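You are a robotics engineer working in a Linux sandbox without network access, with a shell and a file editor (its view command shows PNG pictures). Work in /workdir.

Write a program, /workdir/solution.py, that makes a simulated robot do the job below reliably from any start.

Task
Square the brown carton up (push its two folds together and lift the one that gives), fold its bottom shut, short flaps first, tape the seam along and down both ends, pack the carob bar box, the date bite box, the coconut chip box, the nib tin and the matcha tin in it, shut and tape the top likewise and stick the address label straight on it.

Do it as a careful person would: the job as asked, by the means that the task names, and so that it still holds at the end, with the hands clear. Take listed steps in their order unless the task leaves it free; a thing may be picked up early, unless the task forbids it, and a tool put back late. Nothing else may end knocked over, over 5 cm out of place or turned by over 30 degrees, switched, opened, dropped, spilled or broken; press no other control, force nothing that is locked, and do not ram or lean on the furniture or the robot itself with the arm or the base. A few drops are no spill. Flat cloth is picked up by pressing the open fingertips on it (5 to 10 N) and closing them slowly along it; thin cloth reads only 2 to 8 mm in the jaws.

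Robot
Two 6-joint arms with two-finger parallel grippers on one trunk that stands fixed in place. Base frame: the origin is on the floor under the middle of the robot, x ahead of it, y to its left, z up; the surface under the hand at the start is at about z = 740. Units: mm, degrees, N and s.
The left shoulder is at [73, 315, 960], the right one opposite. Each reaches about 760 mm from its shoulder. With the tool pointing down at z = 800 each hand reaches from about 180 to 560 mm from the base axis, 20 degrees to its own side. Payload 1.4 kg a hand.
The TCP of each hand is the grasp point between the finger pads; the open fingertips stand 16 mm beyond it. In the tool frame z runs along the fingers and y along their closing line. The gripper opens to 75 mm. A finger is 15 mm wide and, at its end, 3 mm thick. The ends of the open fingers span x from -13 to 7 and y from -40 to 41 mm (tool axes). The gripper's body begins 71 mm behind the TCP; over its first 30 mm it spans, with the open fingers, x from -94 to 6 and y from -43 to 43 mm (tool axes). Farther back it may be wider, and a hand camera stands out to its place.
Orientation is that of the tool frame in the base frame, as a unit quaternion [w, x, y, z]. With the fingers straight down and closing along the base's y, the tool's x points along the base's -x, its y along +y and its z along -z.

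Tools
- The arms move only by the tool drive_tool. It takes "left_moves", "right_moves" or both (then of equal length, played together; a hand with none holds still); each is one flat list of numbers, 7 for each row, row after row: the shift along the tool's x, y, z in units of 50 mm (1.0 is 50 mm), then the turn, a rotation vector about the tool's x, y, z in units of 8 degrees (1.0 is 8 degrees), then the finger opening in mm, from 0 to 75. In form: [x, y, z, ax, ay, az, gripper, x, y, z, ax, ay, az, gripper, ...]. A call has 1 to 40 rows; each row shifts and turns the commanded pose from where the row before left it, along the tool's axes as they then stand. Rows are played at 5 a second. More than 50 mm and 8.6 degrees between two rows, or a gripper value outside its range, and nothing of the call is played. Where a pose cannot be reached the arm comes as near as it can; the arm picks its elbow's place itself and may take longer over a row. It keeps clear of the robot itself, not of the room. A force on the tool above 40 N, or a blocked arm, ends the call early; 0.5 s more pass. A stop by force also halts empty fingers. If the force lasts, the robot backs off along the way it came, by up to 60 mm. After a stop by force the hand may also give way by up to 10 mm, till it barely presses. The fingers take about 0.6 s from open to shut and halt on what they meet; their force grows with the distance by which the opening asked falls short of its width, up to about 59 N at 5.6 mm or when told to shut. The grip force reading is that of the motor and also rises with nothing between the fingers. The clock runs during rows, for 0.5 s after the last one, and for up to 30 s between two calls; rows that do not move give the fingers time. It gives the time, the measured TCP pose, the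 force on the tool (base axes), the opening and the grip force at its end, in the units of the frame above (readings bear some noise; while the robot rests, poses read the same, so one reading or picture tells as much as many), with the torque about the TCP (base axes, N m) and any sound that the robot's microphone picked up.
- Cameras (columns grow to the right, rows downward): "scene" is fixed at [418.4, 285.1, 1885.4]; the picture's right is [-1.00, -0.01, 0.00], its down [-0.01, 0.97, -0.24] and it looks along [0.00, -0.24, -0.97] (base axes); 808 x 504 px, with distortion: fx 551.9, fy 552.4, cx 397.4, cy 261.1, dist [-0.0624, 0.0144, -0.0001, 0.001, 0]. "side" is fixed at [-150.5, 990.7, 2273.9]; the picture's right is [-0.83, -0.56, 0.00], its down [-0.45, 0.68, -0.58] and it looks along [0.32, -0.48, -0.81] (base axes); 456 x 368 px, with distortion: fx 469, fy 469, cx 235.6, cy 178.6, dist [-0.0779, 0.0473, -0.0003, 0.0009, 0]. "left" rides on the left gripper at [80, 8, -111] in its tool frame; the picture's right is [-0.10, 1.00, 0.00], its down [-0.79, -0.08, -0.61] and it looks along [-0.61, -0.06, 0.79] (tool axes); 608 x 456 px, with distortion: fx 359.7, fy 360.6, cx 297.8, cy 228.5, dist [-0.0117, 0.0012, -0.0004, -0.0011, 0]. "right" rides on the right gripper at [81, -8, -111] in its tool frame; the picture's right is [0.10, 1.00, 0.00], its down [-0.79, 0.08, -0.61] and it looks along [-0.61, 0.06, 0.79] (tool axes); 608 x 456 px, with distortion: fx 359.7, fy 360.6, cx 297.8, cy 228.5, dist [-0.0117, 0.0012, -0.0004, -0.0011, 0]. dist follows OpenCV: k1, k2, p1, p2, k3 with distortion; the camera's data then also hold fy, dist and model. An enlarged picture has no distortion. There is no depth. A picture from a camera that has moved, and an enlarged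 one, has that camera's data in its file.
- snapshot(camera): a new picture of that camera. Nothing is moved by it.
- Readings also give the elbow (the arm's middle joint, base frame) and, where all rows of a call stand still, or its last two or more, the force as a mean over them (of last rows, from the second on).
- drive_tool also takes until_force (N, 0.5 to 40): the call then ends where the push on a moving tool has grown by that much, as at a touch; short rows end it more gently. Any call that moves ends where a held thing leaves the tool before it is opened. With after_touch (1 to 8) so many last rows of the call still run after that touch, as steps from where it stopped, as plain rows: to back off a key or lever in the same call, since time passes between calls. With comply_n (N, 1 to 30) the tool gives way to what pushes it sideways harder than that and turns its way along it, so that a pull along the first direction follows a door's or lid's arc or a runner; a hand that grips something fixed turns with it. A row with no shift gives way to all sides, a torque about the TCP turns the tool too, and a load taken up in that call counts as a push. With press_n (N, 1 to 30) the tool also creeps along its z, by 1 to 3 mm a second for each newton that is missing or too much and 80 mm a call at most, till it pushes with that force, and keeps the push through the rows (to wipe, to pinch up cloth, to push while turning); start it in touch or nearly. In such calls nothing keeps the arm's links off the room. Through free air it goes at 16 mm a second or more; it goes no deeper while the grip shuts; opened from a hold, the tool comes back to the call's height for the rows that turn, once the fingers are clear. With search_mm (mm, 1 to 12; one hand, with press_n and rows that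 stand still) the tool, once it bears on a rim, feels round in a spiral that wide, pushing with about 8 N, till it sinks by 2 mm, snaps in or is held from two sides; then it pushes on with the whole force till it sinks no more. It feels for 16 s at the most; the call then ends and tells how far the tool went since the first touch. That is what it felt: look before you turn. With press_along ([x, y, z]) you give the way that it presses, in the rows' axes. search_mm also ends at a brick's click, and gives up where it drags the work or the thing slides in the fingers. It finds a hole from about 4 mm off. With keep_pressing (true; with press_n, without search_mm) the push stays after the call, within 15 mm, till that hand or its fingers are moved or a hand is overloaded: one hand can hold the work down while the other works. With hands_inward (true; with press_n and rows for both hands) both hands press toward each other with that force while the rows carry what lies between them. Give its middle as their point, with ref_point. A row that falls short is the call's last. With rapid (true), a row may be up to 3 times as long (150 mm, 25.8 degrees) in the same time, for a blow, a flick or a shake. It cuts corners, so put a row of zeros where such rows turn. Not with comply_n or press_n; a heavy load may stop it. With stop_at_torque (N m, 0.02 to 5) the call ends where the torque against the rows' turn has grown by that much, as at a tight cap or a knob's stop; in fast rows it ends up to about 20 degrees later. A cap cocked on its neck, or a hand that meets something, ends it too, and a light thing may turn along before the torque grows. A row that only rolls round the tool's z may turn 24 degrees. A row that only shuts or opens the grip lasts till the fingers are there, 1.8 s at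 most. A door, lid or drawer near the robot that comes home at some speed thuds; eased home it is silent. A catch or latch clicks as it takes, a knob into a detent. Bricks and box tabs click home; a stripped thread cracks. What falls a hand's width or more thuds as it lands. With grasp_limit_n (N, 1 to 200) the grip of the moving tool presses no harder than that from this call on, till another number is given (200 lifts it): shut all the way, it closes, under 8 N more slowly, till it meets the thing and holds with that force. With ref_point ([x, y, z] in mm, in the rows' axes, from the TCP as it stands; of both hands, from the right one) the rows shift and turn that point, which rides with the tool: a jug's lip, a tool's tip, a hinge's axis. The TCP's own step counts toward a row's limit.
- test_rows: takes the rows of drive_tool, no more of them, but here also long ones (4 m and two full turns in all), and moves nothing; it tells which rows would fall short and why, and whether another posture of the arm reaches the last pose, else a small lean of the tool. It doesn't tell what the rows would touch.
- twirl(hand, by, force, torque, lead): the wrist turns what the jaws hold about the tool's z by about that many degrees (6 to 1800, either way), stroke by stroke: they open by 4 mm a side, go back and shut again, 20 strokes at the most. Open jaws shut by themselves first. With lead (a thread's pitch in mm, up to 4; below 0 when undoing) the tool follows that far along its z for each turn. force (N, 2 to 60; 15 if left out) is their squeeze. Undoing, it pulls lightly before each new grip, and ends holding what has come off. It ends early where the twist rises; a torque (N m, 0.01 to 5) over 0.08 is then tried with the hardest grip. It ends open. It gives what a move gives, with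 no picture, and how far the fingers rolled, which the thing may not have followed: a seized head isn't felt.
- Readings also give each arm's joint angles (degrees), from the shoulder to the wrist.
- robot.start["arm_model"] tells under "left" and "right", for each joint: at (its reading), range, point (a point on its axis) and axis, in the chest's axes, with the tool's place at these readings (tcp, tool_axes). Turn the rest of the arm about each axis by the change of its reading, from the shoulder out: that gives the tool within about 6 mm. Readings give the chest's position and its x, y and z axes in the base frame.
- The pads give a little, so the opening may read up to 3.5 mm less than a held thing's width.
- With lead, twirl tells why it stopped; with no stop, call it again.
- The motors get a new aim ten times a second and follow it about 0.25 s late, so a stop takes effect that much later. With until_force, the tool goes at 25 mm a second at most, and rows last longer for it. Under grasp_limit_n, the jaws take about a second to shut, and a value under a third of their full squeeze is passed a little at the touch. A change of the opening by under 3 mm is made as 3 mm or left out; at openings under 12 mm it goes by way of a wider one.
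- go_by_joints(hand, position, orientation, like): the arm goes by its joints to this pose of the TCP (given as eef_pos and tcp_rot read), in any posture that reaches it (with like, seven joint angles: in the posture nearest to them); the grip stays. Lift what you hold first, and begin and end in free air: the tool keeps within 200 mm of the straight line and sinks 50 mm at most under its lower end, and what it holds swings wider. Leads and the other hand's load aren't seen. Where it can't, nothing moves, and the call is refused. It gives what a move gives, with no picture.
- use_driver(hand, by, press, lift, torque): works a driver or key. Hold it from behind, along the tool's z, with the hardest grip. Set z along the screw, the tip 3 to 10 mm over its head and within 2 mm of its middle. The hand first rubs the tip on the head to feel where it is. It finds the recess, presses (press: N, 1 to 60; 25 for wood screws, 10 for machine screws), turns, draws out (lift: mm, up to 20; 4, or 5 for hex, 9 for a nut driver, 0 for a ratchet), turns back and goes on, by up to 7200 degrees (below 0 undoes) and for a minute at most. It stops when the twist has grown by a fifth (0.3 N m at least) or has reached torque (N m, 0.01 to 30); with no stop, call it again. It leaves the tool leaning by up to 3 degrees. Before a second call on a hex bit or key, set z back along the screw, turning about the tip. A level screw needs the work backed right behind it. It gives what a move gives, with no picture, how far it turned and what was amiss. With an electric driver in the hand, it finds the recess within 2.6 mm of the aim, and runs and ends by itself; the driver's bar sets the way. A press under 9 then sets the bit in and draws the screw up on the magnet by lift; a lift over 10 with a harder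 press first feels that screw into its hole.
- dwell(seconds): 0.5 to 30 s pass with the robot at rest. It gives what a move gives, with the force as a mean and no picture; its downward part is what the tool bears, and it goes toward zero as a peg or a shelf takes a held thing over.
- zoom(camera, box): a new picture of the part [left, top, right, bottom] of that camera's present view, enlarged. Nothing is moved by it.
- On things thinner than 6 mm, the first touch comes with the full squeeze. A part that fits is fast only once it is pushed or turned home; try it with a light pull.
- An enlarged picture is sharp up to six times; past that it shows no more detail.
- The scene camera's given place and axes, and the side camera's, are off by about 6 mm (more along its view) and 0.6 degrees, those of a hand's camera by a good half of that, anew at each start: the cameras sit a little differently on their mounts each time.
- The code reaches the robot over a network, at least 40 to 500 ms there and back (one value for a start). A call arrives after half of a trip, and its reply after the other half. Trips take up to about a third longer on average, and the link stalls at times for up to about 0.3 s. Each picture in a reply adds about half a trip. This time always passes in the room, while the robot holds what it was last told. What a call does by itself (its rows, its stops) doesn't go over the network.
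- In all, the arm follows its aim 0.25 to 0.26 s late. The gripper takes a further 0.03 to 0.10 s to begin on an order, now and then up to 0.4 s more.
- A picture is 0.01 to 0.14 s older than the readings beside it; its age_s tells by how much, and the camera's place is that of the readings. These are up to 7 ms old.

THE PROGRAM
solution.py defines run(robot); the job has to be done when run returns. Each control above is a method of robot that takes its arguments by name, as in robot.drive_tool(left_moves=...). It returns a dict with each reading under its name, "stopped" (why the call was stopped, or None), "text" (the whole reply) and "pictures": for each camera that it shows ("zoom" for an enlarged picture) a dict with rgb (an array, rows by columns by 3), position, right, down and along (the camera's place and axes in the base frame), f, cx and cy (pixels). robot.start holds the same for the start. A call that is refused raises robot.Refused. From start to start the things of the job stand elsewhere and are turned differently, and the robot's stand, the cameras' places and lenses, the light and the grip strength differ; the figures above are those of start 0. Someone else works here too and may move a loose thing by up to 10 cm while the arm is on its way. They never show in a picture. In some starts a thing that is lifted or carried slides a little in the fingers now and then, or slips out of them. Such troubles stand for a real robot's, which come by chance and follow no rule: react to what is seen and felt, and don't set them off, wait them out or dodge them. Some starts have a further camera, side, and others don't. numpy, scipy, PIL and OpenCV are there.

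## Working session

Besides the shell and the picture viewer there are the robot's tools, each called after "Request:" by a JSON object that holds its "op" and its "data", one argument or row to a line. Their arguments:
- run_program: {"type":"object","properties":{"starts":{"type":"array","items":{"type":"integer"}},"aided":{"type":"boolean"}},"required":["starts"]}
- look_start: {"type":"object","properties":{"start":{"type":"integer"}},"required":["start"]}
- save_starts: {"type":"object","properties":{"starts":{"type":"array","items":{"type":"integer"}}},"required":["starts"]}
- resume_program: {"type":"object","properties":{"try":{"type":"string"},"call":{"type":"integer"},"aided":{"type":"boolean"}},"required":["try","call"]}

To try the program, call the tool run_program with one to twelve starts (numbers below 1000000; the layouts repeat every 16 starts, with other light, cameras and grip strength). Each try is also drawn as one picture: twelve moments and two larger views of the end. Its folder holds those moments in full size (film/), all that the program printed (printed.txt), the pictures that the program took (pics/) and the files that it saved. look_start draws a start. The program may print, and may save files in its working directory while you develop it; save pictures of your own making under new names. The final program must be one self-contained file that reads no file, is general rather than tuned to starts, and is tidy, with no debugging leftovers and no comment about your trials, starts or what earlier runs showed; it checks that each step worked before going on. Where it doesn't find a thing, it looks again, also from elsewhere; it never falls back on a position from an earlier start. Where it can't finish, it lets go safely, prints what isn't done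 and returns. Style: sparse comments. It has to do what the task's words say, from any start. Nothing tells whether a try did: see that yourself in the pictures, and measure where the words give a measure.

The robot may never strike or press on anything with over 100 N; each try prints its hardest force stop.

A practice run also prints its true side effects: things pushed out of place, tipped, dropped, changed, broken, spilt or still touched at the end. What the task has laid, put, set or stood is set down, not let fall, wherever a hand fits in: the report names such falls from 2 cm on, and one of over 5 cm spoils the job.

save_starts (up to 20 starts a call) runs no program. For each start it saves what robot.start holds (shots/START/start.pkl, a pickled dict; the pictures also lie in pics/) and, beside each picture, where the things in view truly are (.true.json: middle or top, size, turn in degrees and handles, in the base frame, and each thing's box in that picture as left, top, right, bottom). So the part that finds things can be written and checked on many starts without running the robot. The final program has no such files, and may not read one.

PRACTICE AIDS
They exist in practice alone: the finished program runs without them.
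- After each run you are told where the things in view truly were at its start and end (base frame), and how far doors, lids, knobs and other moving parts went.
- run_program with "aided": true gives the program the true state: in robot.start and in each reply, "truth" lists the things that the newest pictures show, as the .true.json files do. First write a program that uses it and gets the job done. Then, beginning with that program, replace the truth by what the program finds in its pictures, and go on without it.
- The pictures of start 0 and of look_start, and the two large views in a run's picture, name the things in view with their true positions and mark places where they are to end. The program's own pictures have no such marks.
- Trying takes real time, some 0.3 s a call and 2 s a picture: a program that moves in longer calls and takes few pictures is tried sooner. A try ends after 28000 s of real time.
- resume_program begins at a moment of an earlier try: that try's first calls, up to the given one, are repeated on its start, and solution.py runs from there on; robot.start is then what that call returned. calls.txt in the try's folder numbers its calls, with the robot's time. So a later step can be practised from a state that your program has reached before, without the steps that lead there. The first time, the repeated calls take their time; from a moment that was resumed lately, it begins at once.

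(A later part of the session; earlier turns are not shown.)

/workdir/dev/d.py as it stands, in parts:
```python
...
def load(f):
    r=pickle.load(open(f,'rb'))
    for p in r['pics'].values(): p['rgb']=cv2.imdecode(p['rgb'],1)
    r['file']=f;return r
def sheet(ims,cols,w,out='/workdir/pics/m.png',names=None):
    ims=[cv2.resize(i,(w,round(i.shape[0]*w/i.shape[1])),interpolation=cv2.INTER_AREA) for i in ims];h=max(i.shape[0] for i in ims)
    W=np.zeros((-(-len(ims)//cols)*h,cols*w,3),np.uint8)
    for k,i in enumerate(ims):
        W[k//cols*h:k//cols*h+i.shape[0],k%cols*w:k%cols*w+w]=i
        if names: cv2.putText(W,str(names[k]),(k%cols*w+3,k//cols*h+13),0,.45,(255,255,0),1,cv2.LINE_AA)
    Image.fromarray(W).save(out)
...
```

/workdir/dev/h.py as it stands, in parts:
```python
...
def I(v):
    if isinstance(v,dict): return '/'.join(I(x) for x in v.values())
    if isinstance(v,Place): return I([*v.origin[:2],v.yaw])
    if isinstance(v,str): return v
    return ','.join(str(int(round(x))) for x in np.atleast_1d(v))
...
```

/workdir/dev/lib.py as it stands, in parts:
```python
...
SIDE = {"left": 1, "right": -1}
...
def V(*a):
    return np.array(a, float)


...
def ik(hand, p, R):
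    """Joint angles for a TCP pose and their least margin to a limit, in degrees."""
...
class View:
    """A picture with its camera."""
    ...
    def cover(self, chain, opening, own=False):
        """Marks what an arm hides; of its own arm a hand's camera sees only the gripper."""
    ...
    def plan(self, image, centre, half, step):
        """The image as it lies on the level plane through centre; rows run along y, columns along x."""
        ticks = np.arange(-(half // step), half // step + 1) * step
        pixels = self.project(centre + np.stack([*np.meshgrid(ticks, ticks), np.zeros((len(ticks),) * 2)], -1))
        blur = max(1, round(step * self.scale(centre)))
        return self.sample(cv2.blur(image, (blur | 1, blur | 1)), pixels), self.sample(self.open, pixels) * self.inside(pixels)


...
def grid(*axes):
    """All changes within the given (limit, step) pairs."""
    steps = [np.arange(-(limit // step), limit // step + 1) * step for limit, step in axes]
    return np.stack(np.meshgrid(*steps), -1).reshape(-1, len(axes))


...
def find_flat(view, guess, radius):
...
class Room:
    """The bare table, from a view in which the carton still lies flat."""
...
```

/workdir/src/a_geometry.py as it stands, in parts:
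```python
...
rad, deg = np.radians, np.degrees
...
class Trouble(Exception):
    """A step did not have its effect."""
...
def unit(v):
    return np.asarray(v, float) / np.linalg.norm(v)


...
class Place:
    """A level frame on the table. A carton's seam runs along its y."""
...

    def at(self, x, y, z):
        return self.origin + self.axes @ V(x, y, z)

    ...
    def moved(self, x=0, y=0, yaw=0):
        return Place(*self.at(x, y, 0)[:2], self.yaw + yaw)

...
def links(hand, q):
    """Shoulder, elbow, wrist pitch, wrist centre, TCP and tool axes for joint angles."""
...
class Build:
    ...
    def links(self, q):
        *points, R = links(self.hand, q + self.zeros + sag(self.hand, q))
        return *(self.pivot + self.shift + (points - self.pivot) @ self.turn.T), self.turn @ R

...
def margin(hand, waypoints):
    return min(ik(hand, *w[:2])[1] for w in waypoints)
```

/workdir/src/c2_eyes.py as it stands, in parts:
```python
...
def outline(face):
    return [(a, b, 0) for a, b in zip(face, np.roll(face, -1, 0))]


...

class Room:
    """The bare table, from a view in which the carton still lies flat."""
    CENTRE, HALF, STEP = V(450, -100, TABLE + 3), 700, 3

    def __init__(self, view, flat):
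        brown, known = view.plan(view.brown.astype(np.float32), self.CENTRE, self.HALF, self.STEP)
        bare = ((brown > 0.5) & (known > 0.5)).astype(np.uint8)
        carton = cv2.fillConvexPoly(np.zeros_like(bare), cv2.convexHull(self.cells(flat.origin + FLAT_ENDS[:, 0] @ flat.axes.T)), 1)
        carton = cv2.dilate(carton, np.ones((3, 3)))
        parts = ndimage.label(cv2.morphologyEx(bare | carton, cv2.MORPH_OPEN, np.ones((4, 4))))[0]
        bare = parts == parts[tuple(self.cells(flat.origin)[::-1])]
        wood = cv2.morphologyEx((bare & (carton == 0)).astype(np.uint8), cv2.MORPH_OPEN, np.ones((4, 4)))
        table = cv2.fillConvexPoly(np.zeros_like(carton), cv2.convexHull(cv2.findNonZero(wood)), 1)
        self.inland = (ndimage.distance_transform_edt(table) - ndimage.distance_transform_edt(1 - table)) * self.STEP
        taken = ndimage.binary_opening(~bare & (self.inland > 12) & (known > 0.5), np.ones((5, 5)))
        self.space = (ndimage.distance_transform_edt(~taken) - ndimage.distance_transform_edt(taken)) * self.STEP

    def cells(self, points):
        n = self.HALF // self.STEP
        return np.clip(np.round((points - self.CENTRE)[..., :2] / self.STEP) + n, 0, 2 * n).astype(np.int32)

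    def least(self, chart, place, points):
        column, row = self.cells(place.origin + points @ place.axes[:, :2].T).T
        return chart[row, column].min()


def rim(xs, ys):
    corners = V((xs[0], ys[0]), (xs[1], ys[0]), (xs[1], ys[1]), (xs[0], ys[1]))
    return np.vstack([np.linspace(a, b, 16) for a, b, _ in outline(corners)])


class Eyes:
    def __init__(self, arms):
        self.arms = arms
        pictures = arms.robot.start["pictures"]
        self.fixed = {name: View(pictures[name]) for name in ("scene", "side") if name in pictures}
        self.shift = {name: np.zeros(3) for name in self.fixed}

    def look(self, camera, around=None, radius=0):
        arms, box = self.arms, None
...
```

```bash
cd /workdir && cat dev/h.py dev/d.py build.py dev/t2.py && ls runs | tail -20
```

```text
"""development harness: truth-backed eyes, notes, resume"""
import sys,pickle,glob
from lib import *
import lib
from PIL import Image
np.set_printoptions(precision=1,suppress=True,linewidth=200)
def I(v):
    if isinstance(v,dict): return '/'.join(I(x) for x in v.values())
    if isinstance(v,Place): return I([*v.origin[:2],v.yaw])
    if isinstance(v,str): return v
    return ','.join(str(int(round(x))) for x in np.atleast_1d(v))
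Place.__repr__=lambda s:I(s)
sys.path.insert(0,'/workdir/dev')
from core import project,rays,on_plane
class DevArms(Arms):
    calls=0;job=None
    def __init__(s,robot): super().__init__(robot);s.truth={};s.take(robot.start)
    def take(s,r):
        for t in r.get('truth') or []: s.truth[t['name'].replace('brown carton ','')]=dict(t,seen=s.calls)
    def call(s,control,**kw):
        s.calls+=1;r=super().call(control,**kw);s.take(r)
        if r.get('stopped'):print('  STOP',s.calls,r['stopped'][:160])
        for l in r['text'].split('\n'):
            if control=='drive_tool' and not l.startswith(('left_','right_','chest','time_s','left joints','right joints','truth','stop','heard')): print('  ##',s.calls,l[:200])
        return r
    def move(s,left=None,right=None,**kw):
        for h,W in(('left',left),('right',right)):
            W=[(w[0],s.aim[h][1] if w[1] is None else w[1]) for w in W or [] if w[0] is not None]
            if W and margin(h,W)<2: w=min(W,key=lambda w:ik(h,*w)[1]);print('  !! reach',s.calls,h,I(margin(h,W)),I(w[0]),I(ik(h,*w)[0]))
        s.job.save();super().move(left,right,**kw);s.job.save()
    def dwell(s,t): super().dwell(t);s.job.save()
class TrueEyes:
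    def __init__(s,arms): s.arms=arms
    def snap(s,*cams):
        for c in cams or('scene','side'):
            if c in s.arms.robot.start.get('pictures',{c:0}) or c!='side' or s.arms.robot.start['time_s']>0:
                try:s.arms.call('snapshot',camera=c)
                except Trouble:pass
        return {k:t for k,t in s.arms.truth.items() if t['seen']>=s.arms.calls-1}
    def survey(s):
        s.snap();T=s.arms.truth;g=[V(*T[k]['centre']) for k in('carob bar box','coconut chip box')];b=g[0]+(g[1]-g[0])*110/155
        s.table_front=b[0]-175;s.free_span=(T['red tape gun']['centre'][1]+90,b[1]-80);s.note('span',s.free_span,s.table_front)
    def note(s,*a):s.arms.job.note(*a)
    def flat(s,guess=None):
        t=s.snap()['brown carton'];p=Place(*t['centre'][:2],wrap(t['yaw']+90));s.note('flat',p);return p
    def gun(s,guess=None):
        s.snap();t=s.arms.truth['red tape gun'];p=Place(*t['centre'][:2],t['yaw']);s.note('gun',p,t['tilt']);return p
    def label(s,guess=None):
        s.snap();t=s.arms.truth['address label'];return Place(*t['centre'][:2],t['yaw']+90)
    def good(s,name):
        s.snap('scene','left');t=s.arms.truth[name];p=Place(*t['centre'][:2],wrap(t['yaw']+90,180) if 'box' in name else 88)
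        s.note(name,s.arms.job.box.local(V(*t['centre'])),wrap(t['yaw']+90-s.arms.job.box.yaw,180),t.get('tilt',0),'old'*(t['seen']<s.arms.calls-1));return p
    def fit(s,show=True):
        T=s.snap();M={'brown carton':V(-76.5,0,0),'back wall':V(76.5,0,0),'left wall':V(0,111.5,0),'right wall':V(0,-111.5,0)}
        for e,k0 in(('top',1),('bottom',-1)):
            for n,d in(('front',V(-1,0,0)),('back',V(1,0,0)),('left',V(0,1,0)),('right',V(0,-1,0))):
                k=f'{n} {e} flap'
                if k in T: a=rad(T[k]['now']);M[k]=d*(V(76.5,111.5,0)-36*np.sin(a))+V(0,0,k0*(51+36*np.cos(a)))
        ks=[k for k in M if k in T];A=np.array([M[k] for k in ks]);B=np.array([T[k]['centre'] for k in ks])
        U,S,Vt=np.linalg.svd((B-B.mean(0)).T@(A-A.mean(0)));R=U@Vt;c=B.mean(0)-R@A.mean(0);yaw=heading(R[:,1])-90
        if show:s.note('box',c,wrap(yaw-45,180)+45,'top',R[:,2]*100,' '.join(''.join(w[0] for w in k.split()[:2])+f"{T[k]['now']:.0f}" for k in sorted(ks,key=lambda x:x.split()[1:2]+[x]) if 'now' in T[k] and k not in('back wall',)))
        s.T=T;return c,wrap(yaw-45,180)+45,R
    def tube(s,guess):
        c,yaw,R=s.fit();return Place(*c[:2],yaw),[s.T[k]['now'] for k in('left wall','right wall','back wall') if k in s.T][0]
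    def box(s,guess,top,short,long):
        c,yaw,R=s.fit();assert abs(R[2,2])>.97;return Place(*c[:2],yaw)
class RecEyes(TrueEyes):
    """true eyes that keep the pictures"""
    def rec(s,kind,args,P=None,r=0,cam='scene'):
        a=s.arms;pics={cam:a.call('snapshot',camera=cam)['pictures'][cam]};n0=a.calls
        if r:
            c=pics[cam];uv=project(c,P);k=r*c['f']/((np.array(P)-c['position'])@c['along']);H,W=c['rgb'].shape[:2]
            box=[int(x) for x in(max(0,uv[0]-k*W/H),max(0,uv[1]-k),min(W,uv[0]+k*W/H),min(H,uv[1]+k))]
            try:pics['zoom']=a.call('zoom',camera=cam,box=box)['pictures']['zoom']
            except Trouble:pass
        T={k:t for k,t in a.truth.items() if t['seen']>=n0}
        pics={k:dict(p,rgb=cv2.imencode('.png',p['rgb'])[1]) for k,p in pics.items()}
        pickle.dump(dict(kind=kind,args=args,pics=pics,truth=T,old=dict(a.truth),now={k:v for k,v in a.now.items() if k not in('pictures','truth')}),open(f'look_{n0:04d}_{kind}.pkl','wb'))
        s.last=T;return T
    def snap(s,*cams): return s.last
    def survey(s):
        s.rec('survey',(),V(430,-20,740),330);s.rec('side',(),cam='side') if 'side' in s.arms.robot.start['pictures'] else 0
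        s.rec('survey',());super().survey()
    def flat(s,guess=None):
        s.rec('flat',(guess,),guess.at(0,-75,0) if guess else V(430,-70,740),230);return super().flat()
    def gun(s,guess=None):
        s.rec('gun',(guess,),s.arms.truth['red tape gun']['centre'],170);return super().gun()
    def gun_below(s,guess): s.rec('gun_below',(guess,),cam='right')
    def label(s,guess=None):
        if guess:s.rec('label_near',(guess,),cam='right')
        else:s.rec('label',(),s.arms.truth['address label']['centre'],110)
        return super().label()
    def good(s,name,guess=None):
        if guess:s.rec('good_below',(name,guess),cam='left')
        else:s.rec('good',(name,),s.arms.truth[name]['centre'],130 if 'carob' in name else 0)
        return super().good(name)
    def tube(s,guess):
        s.rec('tube',(guess,),guess.at(0,0,80),200);return super().tube(guess)
    def box(s,guess,top,short,long):
        s.rec('box',(guess,top,short,long),guess.at(0,0,top*.7),190 if top>150 else 170);return super().box(guess,top,short,long)
STEPS='survey lay_out square stand ready_gun fold_short trap_short fold_long tape turn_over pack fold_short trap_short fold_long tape gun_back take_label lay_label press_label'.split()
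class Dev(Job):
    quiet=()
    def __init__(s,robot,eyes=TrueEyes):
        old=lib.Arms,lib.Eyes;lib.Arms,lib.Eyes=DevArms,eyes;super().__init__(robot);lib.Arms,lib.Eyes=old;s.arms.job=s
        if robot.start['time_s']>0:
            key=s.key();best=(1e9,None)
            for f in sorted(glob.glob('/workdir/runs/*/state2.pkl'))[::-1][:60]:
                with open(f,'rb') as fh:
                    try:
                        while 1:
                            k,v=pickle.load(fh);e=np.abs(k-key).sum()
                            if e<best[0]-1e-6 or (e<best[0]+1e-6 and best[2]==f): best=(e,v,f)
                    except EOFError: pass
            for o,d in zip((s,s.arms,s.eyes),pickle.loads(best[1])): o.__dict__.update(d)
            print('resumed at',s.arms.calls,'err',round(best[0],2));assert best[0]<6
    def lab(s,n):
        a=s.arms;s.view('side',s.box.at(-33,10,130),100,n);s.eyes.snap('scene');t=a.truth['address label']
        s.note(n,s.box.local(V(*t['centre'])),wrap(t['yaw']-s.box.yaw,180),t['tilt'],V(*t['foot_top_z'])-846,'tip',s.box.local(a.tip('right')),a.width('right'))
    def key(s): n=s.arms.now;return np.r_[n['time_s'],n['left_eef_pos'],n['right_eef_pos']]
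    def save(s):
        v=[{k:x for k,x in o.__dict__.items() if k not in('arms','eyes','robot','now','job','quiet','cams','note','last')} for o in(s,s.arms,s.eyes)]
        with open('state2.pkl','ab') as f: pickle.dump((s.key(),pickle.dumps(v)),f)
    def note(s,*a):
        t=' '.join([f'#{s.arms.calls}',*[I(x) for x in a]]);open('log.txt','a').write(t+'\n')
        if a[0] not in s.quiet and s.quiet!='all': print(t)
    def do(s,*names):
        for n in names:
            try: n() if callable(n) else getattr(s,n)()
            except Trouble as e:
                import traceback;print('TROUBLE',s.arms.calls,e,[f.name for f in traceback.extract_tb(e.__traceback__)][1:]);return False
            s.save();print(f"{getattr(n,'__name__',n)}#{s.arms.calls}",end=' ');open('log.txt','a').write(f"== {getattr(n,'__name__',n)} done #{s.arms.calls} t{s.arms.now['time_s']:.0f}\n")
        return True
    def view(s,cam,P,r,name):
        if not hasattr(s,'cams'): s.cams={}
        if cam in SIDE or cam not in s.cams: s.cams[cam]=s.arms.call('snapshot',camera=cam)['pictures'][cam]
        c=p=s.cams[cam]
        if r:
            uv=project(c,P);k=max(15,r*c['f']/((np.array(P)-c['position'])@c['along']));H,W=c['rgb'].shape[:2];uv=np.clip(uv,20,[W-20,H-20])
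            p=s.arms.call('zoom',camera=cam,box=[int(x) for x in(max(0,uv[0]-k),max(0,uv[1]-k),min(W,uv[0]+k),min(H,uv[1]+k))])['pictures']['zoom']
        Image.fromarray(p['rgb']).save(name+'.png');pickle.dump((p,dict(s.arms.truth),{k:v for k,v in s.arms.now.items() if k not in('pictures','truth')}),open(name+'.pkl','wb'))
"""offline data helpers"""
import sys;sys.path.insert(0,'/workdir/dev')
from h import *
def load(f):
    r=pickle.load(open(f,'rb'))
    for p in r['pics'].values(): p['rgb']=cv2.imdecode(p['rgb'],1)
    r['file']=f;return r
def sheet(ims,cols,w,out='/workdir/pics/m.png',names=None):
    ims=[cv2.resize(i,(w,round(i.shape[0]*w/i.shape[1])),interpolation=cv2.INTER_AREA) for i in ims];h=max(i.shape[0] for i in ims)
    W=np.zeros((-(-len(ims)//cols)*h,cols*w,3),np.uint8)
    for k,i in enumerate(ims):
        W[k//cols*h:k//cols*h+i.shape[0],k%cols*w:k%cols*w+w]=i
        if names: cv2.putText(W,str(names[k]),(k%cols*w+3,k//cols*h+13),0,.45,(255,255,0),1,cv2.LINE_AA)
    Image.fromarray(W).save(out)
def true_flat(T):
    """precise flat pose from all listed parts"""
    M={'brown carton':(0,0),'front top flap':(89,0),'front bottom flap':(-89,0),'back wall':(0,-150),'back top flap':(89,-150),'back bottom flap':(-89,-150),
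       'left wall':(0,35.2),'left top flap':(85,35.2),'left bottom flap':(-85,35.2),'right wall':(0,-185),'right top flap':(85,-185),'right bottom flap':(-85,-185)}
    ks=[k for k in M if k in T];A=np.array([complex(*M[k]) for k in ks]);B=np.array([complex(*T[k]['centre'][:2]) for k in ks])
    r=np.sum((B-B.mean())*np.conj(A-A.mean()));r/=abs(r);o=B.mean()-r*A.mean()
    return Place(o.real,o.imag,deg(np.angle(r)))
def draw(img,c,segs,col=(0,255,0)):
    for a,b in segs:
        P=np.linspace(a,b,12)
        if ((P-c['position'])@c['along']).min()<20: continue
        cv2.polylines(img,[np.round(project(c,P)*8).astype(np.int32)],False,col,1,cv2.LINE_AA,3)
    return img
def ortho(c,F,z,xr,yr,k,step=20):
    y,x=np.meshgrid(np.arange(yr[1],yr[0],-1/k),np.arange(xr[1],xr[0],-1/k))
    P=np.stack([x,y,0*x+z],-1)@F.axes.T+F.origin
    uv=project(c,P).astype(np.float32);im=cv2.remap(c['rgb'],uv[...,0],uv[...,1],cv2.INTER_CUBIC)
    for v in range(yr[0],yr[1],step): u=min(im.shape[1]-1,int((yr[1]-v)*k));cv2.putText(im,str(v),(u-10,10),0,.35,(255,255,255));im[12:20,u]=255
    for v in range(xr[0],xr[1],step): u=min(im.shape[0]-1,int((xr[1]-v)*k));cv2.putText(im,str(v),(12,u+4),0,.35,(255,255,255));im[u,:10]=255
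    return im
def true_view(c,r):
    """camera data shifted so that the flat carton lies at its true place"""
    F=true_flat(r['truth']);v=View(c);W=FLAT_ENDS@F.axes.T+F.origin;o=F.origin
    def model(n): return (W-o)@rz(n[2]).T*(1+n[3]/100)+o+V(n[0],n[1],0)
    n=np.zeros(4);n=n+Match(v,model,FLAT_WIDTHS,n,60).best(grid((30,1),(30,1),(1.5,.5),(0,1)),2)
    for _ in range(2): n=n+Match(v,model,FLAT_WIDTHS,n,10).refine(V(20,20,2,2),n,(3,2,1.5,1.5))
    return n,o
import glob,sys
code=''.join(open(f).read() for f in sorted(glob.glob('/workdir/src/*.py')))
open('/workdir/dev/lib.py','w').write(code)
if len(sys.argv)>1 and sys.argv[1]=='final': open('/workdir/solution.py','w').write(code)
else: open('/workdir/solution.py','w').write("import sys;sys.path.insert(0,'/workdir/dev')\nfrom h import *\n"+sys.stdin.read())
from d import *
import time
def true_box(T):
    class A: job=None
    e=TrueEyes(A);e.snap=lambda *a:T;return e.fit(False)
ims=[];names=[]
for s in(4,12):
  f=load(glob.glob(f'runs/099_start{s}/look_*flat.pkl')[0]);n,o=true_view(f['pics']['zoom'],f)
  for f in sorted(glob.glob(f'runs/099_start{s}/look_*box.pkl')+glob.glob(f'runs/099_start{s}/look_*tube.pkl'))[:6]:
    r=load(f);v=View(r['pics']['zoom']);v.position=v.position-V(n[0],n[1],0)+n[3]/100*(o-v.position);t0=time.time();T=r['truth']
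    c,yaw,R=true_box(T)
    if r['kind']=='tube':
        (p,a),sc=fit_tube(v,r['args'][0],45);so=Solid(v,lying,p,[a]);ex=I(a)
    else:
        g,top,sh,lo=r['args'];fl=[lo,0 if lo==20 else lo,sh,sh];(p,shear,an),sc=fit_box(v,g,42,top,fl);so=Solid(v,lambda s,*a:standing(top,s,a),p,[shear,*an]);ex=I(shear)+' '+I(an)+' true '+' '.join(k[0]+I(t['now']) for k,t in T.items() if 'bottom' in k or k=='left wall')
    print(s,f[-14:-4],I(p.origin[:2]-c[:2]),I(p.yaw-yaw),'%.2f'%sc,ex,'%.1fs'%(time.time()-t0))
    F,E,_=so.placed(so.n);im=v.rgb.copy()
    for e in v.project(E[unhidden(v.position,E.mean(1),F)]): cv2.line(im,*np.round(e).astype(int).tolist(),(0,255,0),1,cv2.LINE_AA)
    ims.append(im[:,130:-130])
sheet(ims,4,390)
089_start9
090_start9
091_start9
092_start9
093_start9
094_start9
095_start9
096_start9
097_start9
098_start9
099_start0
099_start1
099_start12
099_start2
099_start4
099_start6
100_start0
100_start12
100_start4
100_start9
```

View /workdir/start0/pics/000_scene.png

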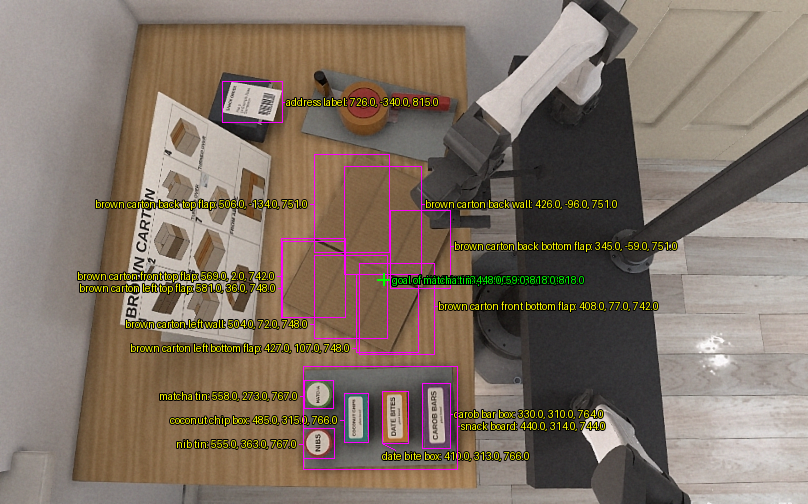

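```bash
cd /workdir && echo | python build.py && cat dev/t1.py && cat > dev/t3.py <<'E'
from d import *
import time
ims=[];names=[]
for s in range(16):
    st=pickle.load(open(f'shots/{s}/start.pkl','rb'));v=View(st['pictures']['scene'])
    for h in SIDE:
        w,x,y,z=st[h+'_tcp_rot'];q=ik(h,V(*st[h+'_eef_pos']),Rotation.from_quat([x,y,z,w]).as_matrix())[0];v.cover(links(h,q),75)
    F,sc=find_flat(v,Place(420,-60,0),330);room=Room(v,F)
    im=v.plan(v.rgb,room.CENTRE,room.HALF,room.STEP)[0].copy()
    im[(np.abs(room.space)<4)]=(255,0,255);im[np.abs(room.inland)<4]=(0,255,255)
    ims.append(np.ascontiguousarray(im[20:-20,120:-60].transpose(1,0,2)[::-1,::-1]));names.append(f'{s} {I(F)}')
    pickle.dump((F,room),open(f'shots/{s}/room.pkl','wb'))
sheet(ims,4,420,names=names)
E
cd /workdir && PYTHONPATH=dev python dev/t3.py
```

```text
from d import *
import json,time
ims=[]
for s in range(16):
    S=pickle.load(open(f'shots/{s}/start.pkl','rb'));v=View(S['pictures']['scene']);T=json.load(open(glob.glob(f'shots/{s}/pics/*scene.true.json')[0]));T=T if isinstance(T,list) else T.get('things',T)
    T={t['name'].replace('brown carton ',''):t for t in T}
    class R: start=S
    a=Arms(R)
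    for h in SIDE: v.cover(a.build[h].links(a.joints(h)),75)
    t0=time.time();G=Place(450,-100,0);out=[]
    p,sc=find_flat(v,G,550);F=true_flat(T);out.append(f'flat {I(p.origin[:2]-F.origin[:2])},{I(wrap(p.yaw-F.yaw))} {sc:.2f}');off=p.origin-F.origin
    for n in GOODS:
        p,sc=see_good(v,n,G,550);out.append((I((p.origin-off-T[n]['centre'])[:2]) if n in T else '?')+f' {sc:.2f}')
    p,sc=see_gun(v,G,550);out.append(f'gun {I(p)} {sc:.2f}')
    p,sc=see_label(v,G,700);t=T['address label'];out.append(f"lab {I((p.origin-off-t['centre'])[:2])},{I(wrap(p.yaw-t['yaw']-90))} {sc:.2f}")
    print(s,' | '.join(out),'%.0fs'%(time.time()-t0))
    if s in(1,6,11,14): ims.append((v.rgb*(0.5+0.5*v.open[...,None])+V(60,0,0)*(1-v.open[...,None])).astype(np.uint8))
    if s in(6,11):
        v=View(S['pictures']['left']);v.cover(a.build['left'].links(a.joints('left')),75,True);ims.append((v.rgb*(0.5+0.5*v.open[...,None])+V(60,0,0)*(1-v.open[...,None])).astype(np.uint8))
sheet(ims,3,520)Traceback (most recent call last):
  File "/workdir/dev/t3.py", line 1, in <module>
    from d import *
  File "/workdir/dev/d.py", line 3, in <module>
    from h import *
  File "/workdir/dev/h.py", line 3, in <module>
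    from lib import *
  File "/workdir/dev/lib.py", line 4, in <module>
    import cv2
ModuleNotFoundError: No module named 'cv2'
```

View /workdir/pics/m.png

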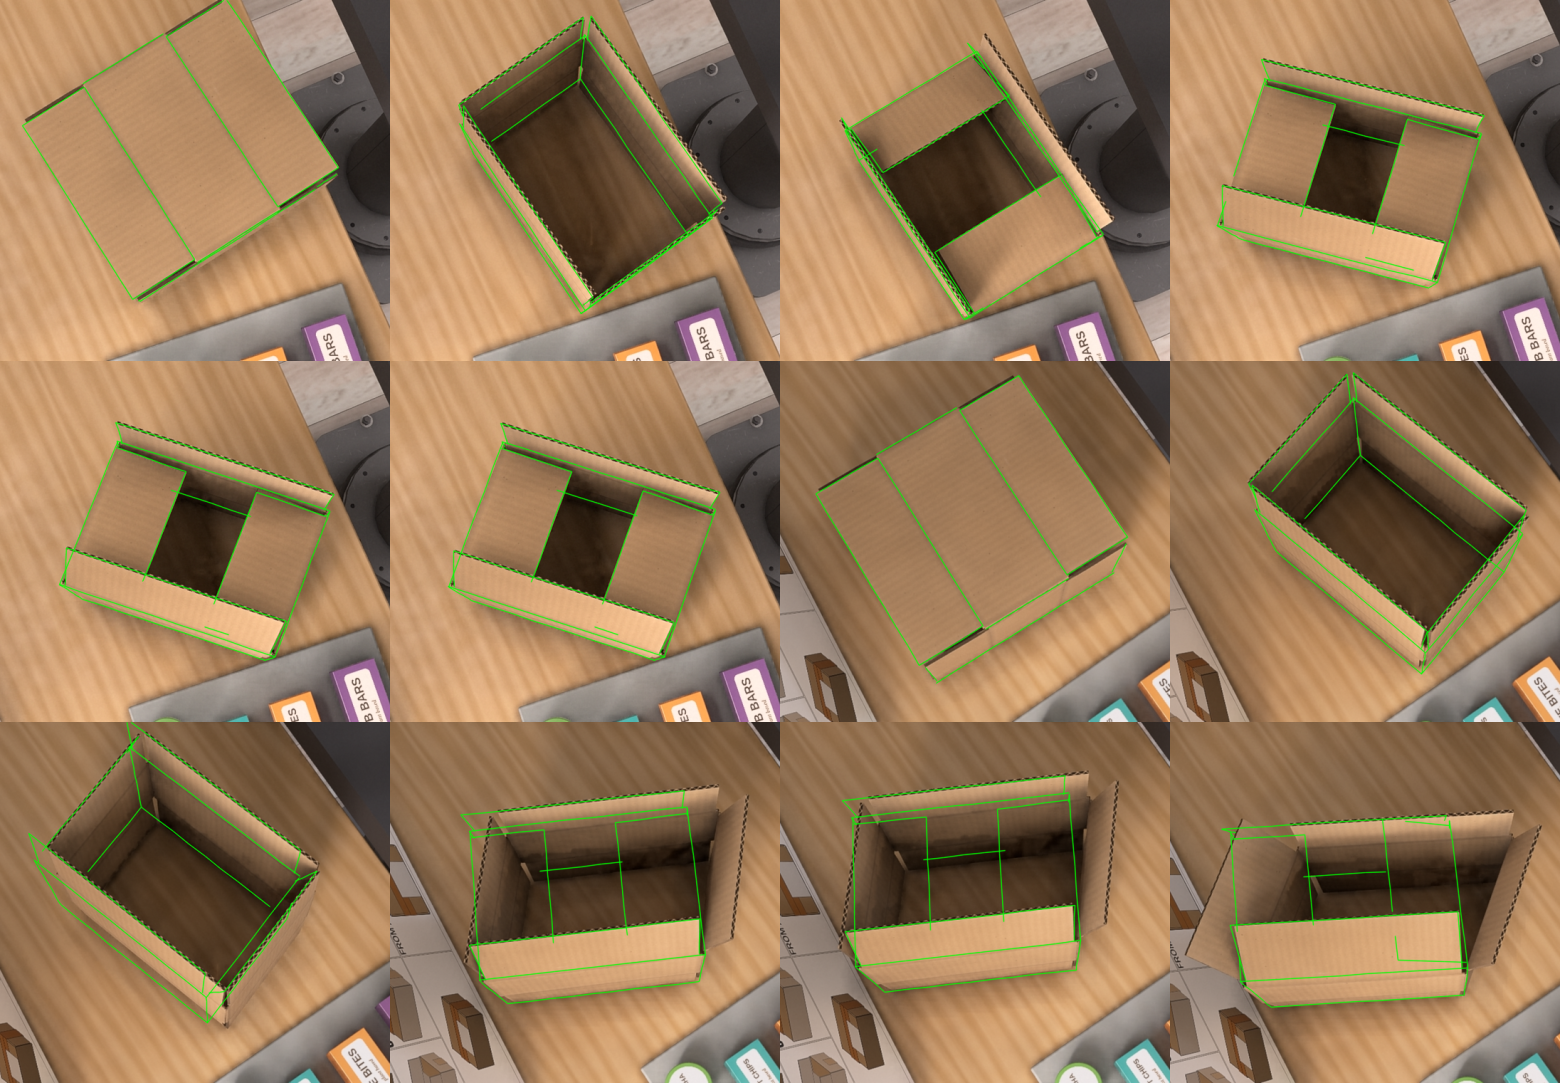

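```bash
cd /workdir && time python dev/t3.py
```

```text
real	0m40.951s
user	0m40.911s
sys	0m0.220s
```

View /workdir/pics/m.png

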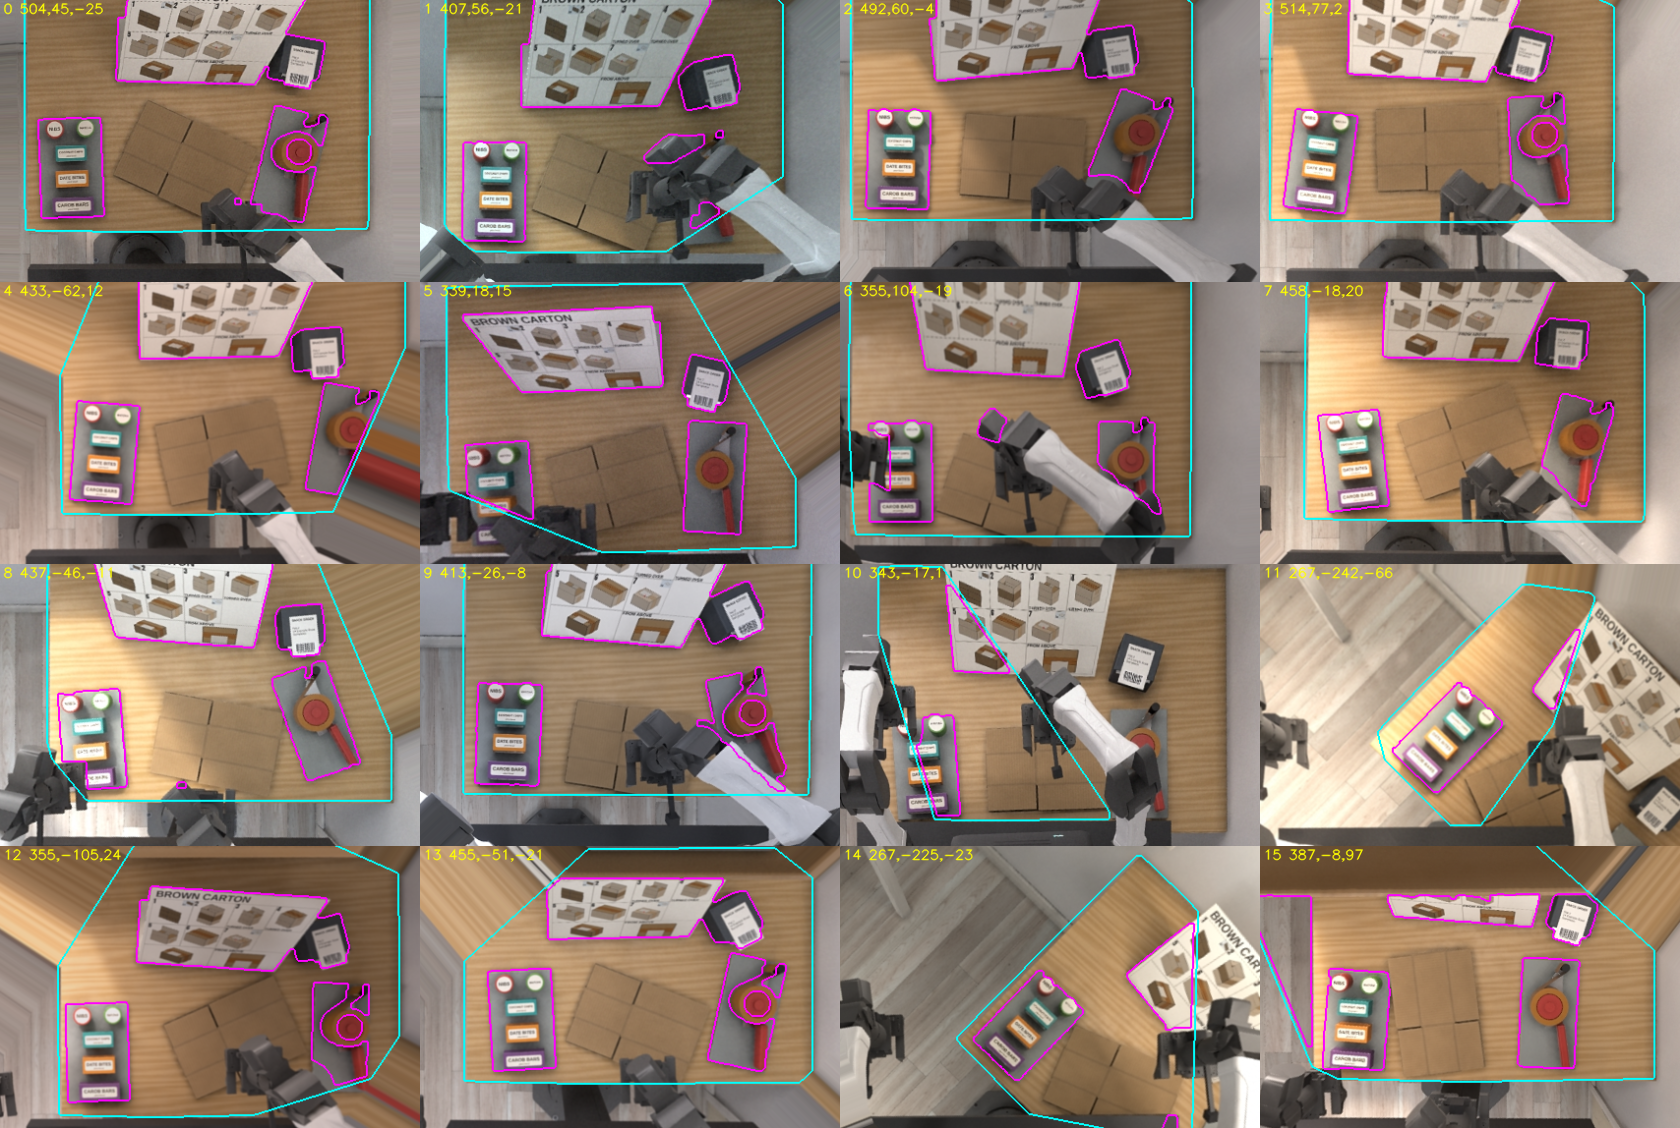

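```bash
cd /workdir && cat > dev/t4.py <<'E'
from d import *
def keys(F):
    def lifter(t):
        c,s=np.cos(rad(t)),np.sin(rad(t));lean=np.interp(t,[33,72,102],[8,20,12]);A=rx(-lean)@ry(-10-t/9)@DOWN
        return F.tip(*V(0,-113-150*c,150*s)+rx(-max(lean,t-90))@(-UP)*np.clip((t-15)*.7,0,20),A)
    e=lifter(114);A=ry(-45)@DOWN@rz(-90);edge=V(-125.5,0,155)+40*A[:,2]+20*unit(V(1,0,1))
    return [margin('left',[F.tip(0,y,0,rx(-22)@rz(25)@ry(-10)@DOWN) for y in(131,105)]+[F.tip(0,115,0,rx(-35)@ry(-10)@DOWN)]),
      margin('right',[F.tip(0,y,0,rx(12)@rz(-25)@ry(-10)@DOWN) for y in(-281,-255)]+[lifter(15),lifter(50)]),
      margin('right',[(e[0]+F.axes@V(0,44,-32),e[1])]),
      margin('right',[F.tip(*edge-90*A[:,2]+40*UP,A),F.tip(*edge,A),F.tip(*edge+72*unit(V(1,0,1)),A)])]
for yaw in(-20,-10,0,10,20):
    print('yaw',yaw)
    for x in(360,400,440,470): print(x,' '.join(f'{I(keys(Place(x,y,yaw))):>15}' for y in(70,40,10,-20,-50,-80,-110)))
E
python dev/t4.py
```

```text
yaw -20
360    52,21,10,-28    52,20,18,-26    52,19,24,-12     53,20,29,-4      54,22,34,1      55,24,38,5      56,27,42,8
400     50,30,0,-28    52,29,14,-21     52,29,21,-8      53,29,27,0      53,31,32,6     54,33,37,11     46,36,41,14
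440   42,34,-16,-31    44,37,-1,-17     43,38,14,-5      41,39,23,4     37,40,29,11     31,42,34,16     22,45,38,20
470   23,31,-28,-34   23,35,-14,-16      23,38,0,-4      21,41,14,7     18,44,25,14     12,46,30,19      4,48,35,24
yaw -10
360     52,33,18,-8      53,33,25,1      54,33,31,7     55,34,36,11     57,35,40,14     58,37,44,16     59,38,48,17
400      52,39,8,-2      53,42,22,7     54,43,28,12     55,44,34,17     56,45,39,20     57,47,43,23     58,48,47,25
440      52,37,-8,2      53,40,7,11     54,43,22,18     54,46,31,22     55,48,36,26     54,51,40,30     45,53,44,32
470     51,34,-20,3     52,38,-5,14      52,41,9,21     48,44,22,26     42,46,32,30     35,48,37,34     27,50,42,37
yaw 0
360     46,44,26,15     45,47,32,18     45,47,38,21     46,47,42,23     48,48,46,25     51,47,50,25     53,48,54,25
400     54,42,16,21     55,45,30,25     56,48,36,28     57,51,41,31     59,53,45,32     60,55,49,34     56,56,53,35
440      54,39,0,26     55,42,16,30     56,45,30,34     58,48,38,37     59,50,42,39     61,52,46,41     59,53,50,41
470    54,36,-12,29      55,39,3,34     56,42,17,38     57,45,30,41     59,47,39,44     57,49,44,46     49,50,48,44
yaw 10
360     34,47,34,31     33,49,39,33     34,52,44,34     35,54,48,34     38,56,52,34     41,56,56,32     41,55,58,26
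400     44,44,24,37     44,47,37,39     44,49,42,41     45,52,47,42     48,54,51,40     48,53,54,34     44,51,58,28
440      55,39,8,42     54,43,23,45     55,45,38,47     56,48,44,49     54,49,48,43     51,47,52,37     47,44,55,32
470     57,34,-4,45     58,39,10,48     60,42,24,51     60,41,37,52     56,38,45,47     53,34,49,41     49,29,53,35
yaw 20
360     23,47,40,44     23,50,45,44     24,53,50,42     26,53,54,35     29,52,57,28     31,50,60,22     28,48,55,17
400     33,43,31,50     33,46,43,51     34,47,48,44     36,46,52,37     38,44,56,31     35,43,59,25     32,40,62,20
440     43,23,16,54     43,25,30,54     44,25,45,47     45,24,49,41     42,22,53,35     38,19,57,29     35,15,60,25
470       51,3,3,55      51,5,17,53      52,5,31,51      48,4,44,44      44,2,50,39     40,-1,54,33     37,-5,57,29
```

```bash
cd /workdir && python - <<'E'
import re
p='src/c2_eyes.py';s=open(p).read()
a=s.index('    def least(self, chart, place, points):');b=s.index('class Eyes:')
s=s[:a]+'''    def least(self, chart, places, points):
        """Least value of the chart under the points, for each place (x, y, yaw)."""
        x, y, yaw = np.moveaxis(places[..., None], -2, 0)
        spots = x + 1j * y + np.exp(1j * rad(yaw)) * (points @ [1, 1j])
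        cells = self.cells(np.stack([spots.real, spots.imag], -1))
        return chart[cells[..., 1], cells[..., 0]].min(-1)

    def slack(self, middles):
        """By how many millimetres the flat carton, with its middle at these places, lies well enough to be squared."""
        yaw = middles[..., 2]
        x, y = middles[..., 0] - 75 * np.sin(rad(yaw)), middles[..., 1] + 75 * np.cos(rad(yaw))
        return np.min([self.least(self.space, middles, FLAT_RIM) - 2, self.least(self.space, middles, rim((-12, 12), (-210, 215))) - 8,
                       self.least(self.inland, middles, rim((-60, 60), (-215, 215))),
                       x - 365, 450 - x, y + 105, 65 - y, (480 - x - 0.9 * y) / 1.3, 3 * (yaw + 10), 3 * (20 - yaw)], 0)

    def next_slide(self, middle):
        """End of the next straight slide on the way to a good place; None once the carton lies well."""
        here = middle.numbers()
        if self.slack(here) >= 0:
            return None
        ticks = [np.arange(low, high, step) + (at - low) % step for low, high, step, at in
                 zip((250, -330, -130), (560, 110, 130), (8, 8, 4), here)]
        places = np.stack(np.meshgrid(*ticks, indexing="ij"), -1)
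        slack = np.stack([self.slack(part) for part in places])
        clearance = np.stack([self.least(self.space, part, FLAT_RIM) for part in places])
        overhang = np.stack([np.maximum(50 - self.least(self.inland, part, np.zeros((1, 2))), 0) for part in places])
        toll, cost = 1 + np.maximum(10 - clearance, 0) ** 2 / 12 + overhang, 3 * np.maximum(18 - slack, 0) + 1e4 * (slack < 0)
        for _ in range(70):
            cost = np.minimum(cost, ndimage.minimum_filter(cost, 3, mode="nearest") + toll)
        at, steps = np.array([np.argmin(np.abs(t - v)) for t, v in zip(ticks, here)]), grid(*[(1, 1)] * 3)
        if cost[tuple(at)] > 1e4:
            raise Trouble("there is no room to square the carton")
        path = []
        while not path or cost[path[-1]] < 3 * max(18 - slack[path[-1]], 0) + 1e4 * (slack[path[-1]] < 0):
            near = np.clip(at + steps, 0, V(*cost.shape) - 1).astype(int)
            at = near[np.argmin(cost[tuple(near.T)] + 0.01 * np.abs(steps).sum(1))]
            path.append(tuple(at))
        for i, end in reversed(list(enumerate(path))):
            allowed = min(8, *(clearance[cell] for cell in path[:i + 1])) - 3
            line = np.linspace(here, places[end], 12)[1:]
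            if i < 2 or (abs(line[-1, 2] - here[2]) <= 40 and self.least(self.space, line, FLAT_RIM).min() >= allowed):
                return Place(*places[end])

    def nearest(self, wish, points):
        """The place near the wished one at which the points have room."""
        places = wish.numbers() + grid((45, 3), (60, 3), (0, 1))
        shortfall = np.maximum(22 - self.least(self.space, places, points), 0)
        return Place(*places[np.argmin(4 * shortfall + np.linalg.norm(places - wish.numbers(), axis=1))])


'''+s[b:]
a=s.index('def rim(') if 'def rim(' in s else None
s=s.replace('class Room:','''def rim(xs, ys):
    corners = V((xs[0], ys[0]), (xs[1], ys[0]), (xs[1], ys[1]), (xs[0], ys[1]))
    return np.vstack([np.linspace(a, b, 16, endpoint=False) for a, b, _ in outline(corners)])


FLAT_RIM = rim((-125, 125), (-183, 183))


class Room:''')
s=s.replace("np.round((points - self.CENTRE)[..., :2] / self.STEP)","np.round((points[..., :2] - self.CENTRE[:2]) / self.STEP)")
open(p,'w').write(s)
p='src/a_geometry.py';s=open(p).read()
s=s.replace('''    def at(self, x, y, z):''','''    def numbers(self):
        return V(*self.origin[:2], self.yaw)

    def at(self, x, y, z):''')
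open(p,'w').write(s)
E
echo | python build.py; grep -c "def rim" src/c2_eyes.py; cat > dev/t5.py <<'E'
from d import *
import time
for s in range(16):
    F,room=pickle.load(open(f'shots/{s}/room.pkl','rb'));m=F.moved(y=-75);o=[I(F),I(room.slack(m.numbers()))];t=time.time()
    try:
        for _ in range(9):
            e=room.next_slide(m)
            if e is None:break
            m=e;o+=['>',I(m.moved(y=75)),'(%d)'%room.least(room.space,m.numbers(),FLAT_RIM)]
        o+=['slack',I(room.slack(m.numbers()))]
    except Trouble as e:o+=[str(e)]
    box=rim((-80,80),(-114,114))
    print(s,*o,'|',room.nearest(Place(390,-8,17),box),room.nearest(Place(445,-20,60),np.vstack([box,rim((-25,25),(-205,0))])),'%.0fs'%(time.time()-t))
E
python dev/t5.py
```

```text
1
0 504,45,-25 -54 > 484,92,3 (13) > 437,66,15 (10) > 423,52,7 (9) slack 7 | 390,-8,17 445,-20,60 4s
1 407,56,-21 -34 > 376,61,-9 (8) slack 2 | 390,-8,17 433,1,60 1s
2 492,60,-4 -51 > 399,52,0 (15) slack 13 | 390,-8,17 445,-20,60 1s
3 514,77,2 -79 > 391,53,-2 (12) slack 10 | 390,-8,17 445,-20,60 1s
4 433,-62,12 17 slack 17 | 384,-26,17 445,-20,60 0s
5 339,18,15 -26 > 384,35,11 (27) slack 19 | 390,-8,17 433,-20,60 1s
6 355,104,-19 -39 there is no room to square the carton | 390,-8,17 436,-35,60 1s
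7 458,-18,20 -8 > 428,-16,12 (39) slack 22 | 390,-8,17 445,-20,60 1s
8 437,-46,-11 -2 > 435,-30,9 (3) slack 1 | 408,-2,17 457,-29,60 1s
9 413,-26,-8 6 slack 6 | 390,-8,17 445,-20,60 0s
10 343,-17,1 -129 there is no room to square the carton | 390,-8,17 445,-20,60 1s
11 267,-242,-66 -314 there is no room to square the carton | 435,-26,17 475,-2,60 1s
12 355,-105,24 -12 > 386,-84,12 (33) slack 21 | 390,-8,17 400,-20,60 1s
13 455,-51,-21 -33 > 429,-38,-1 (45) slack 21 | 390,-23,17 445,-20,60 1s
14 267,-225,-23 -120 there is no room to square the carton | 417,-26,17 460,-5,60 1s
15 387,-8,97 -231 there is no room to square the carton | 390,-8,17 445,-20,60 1s
```

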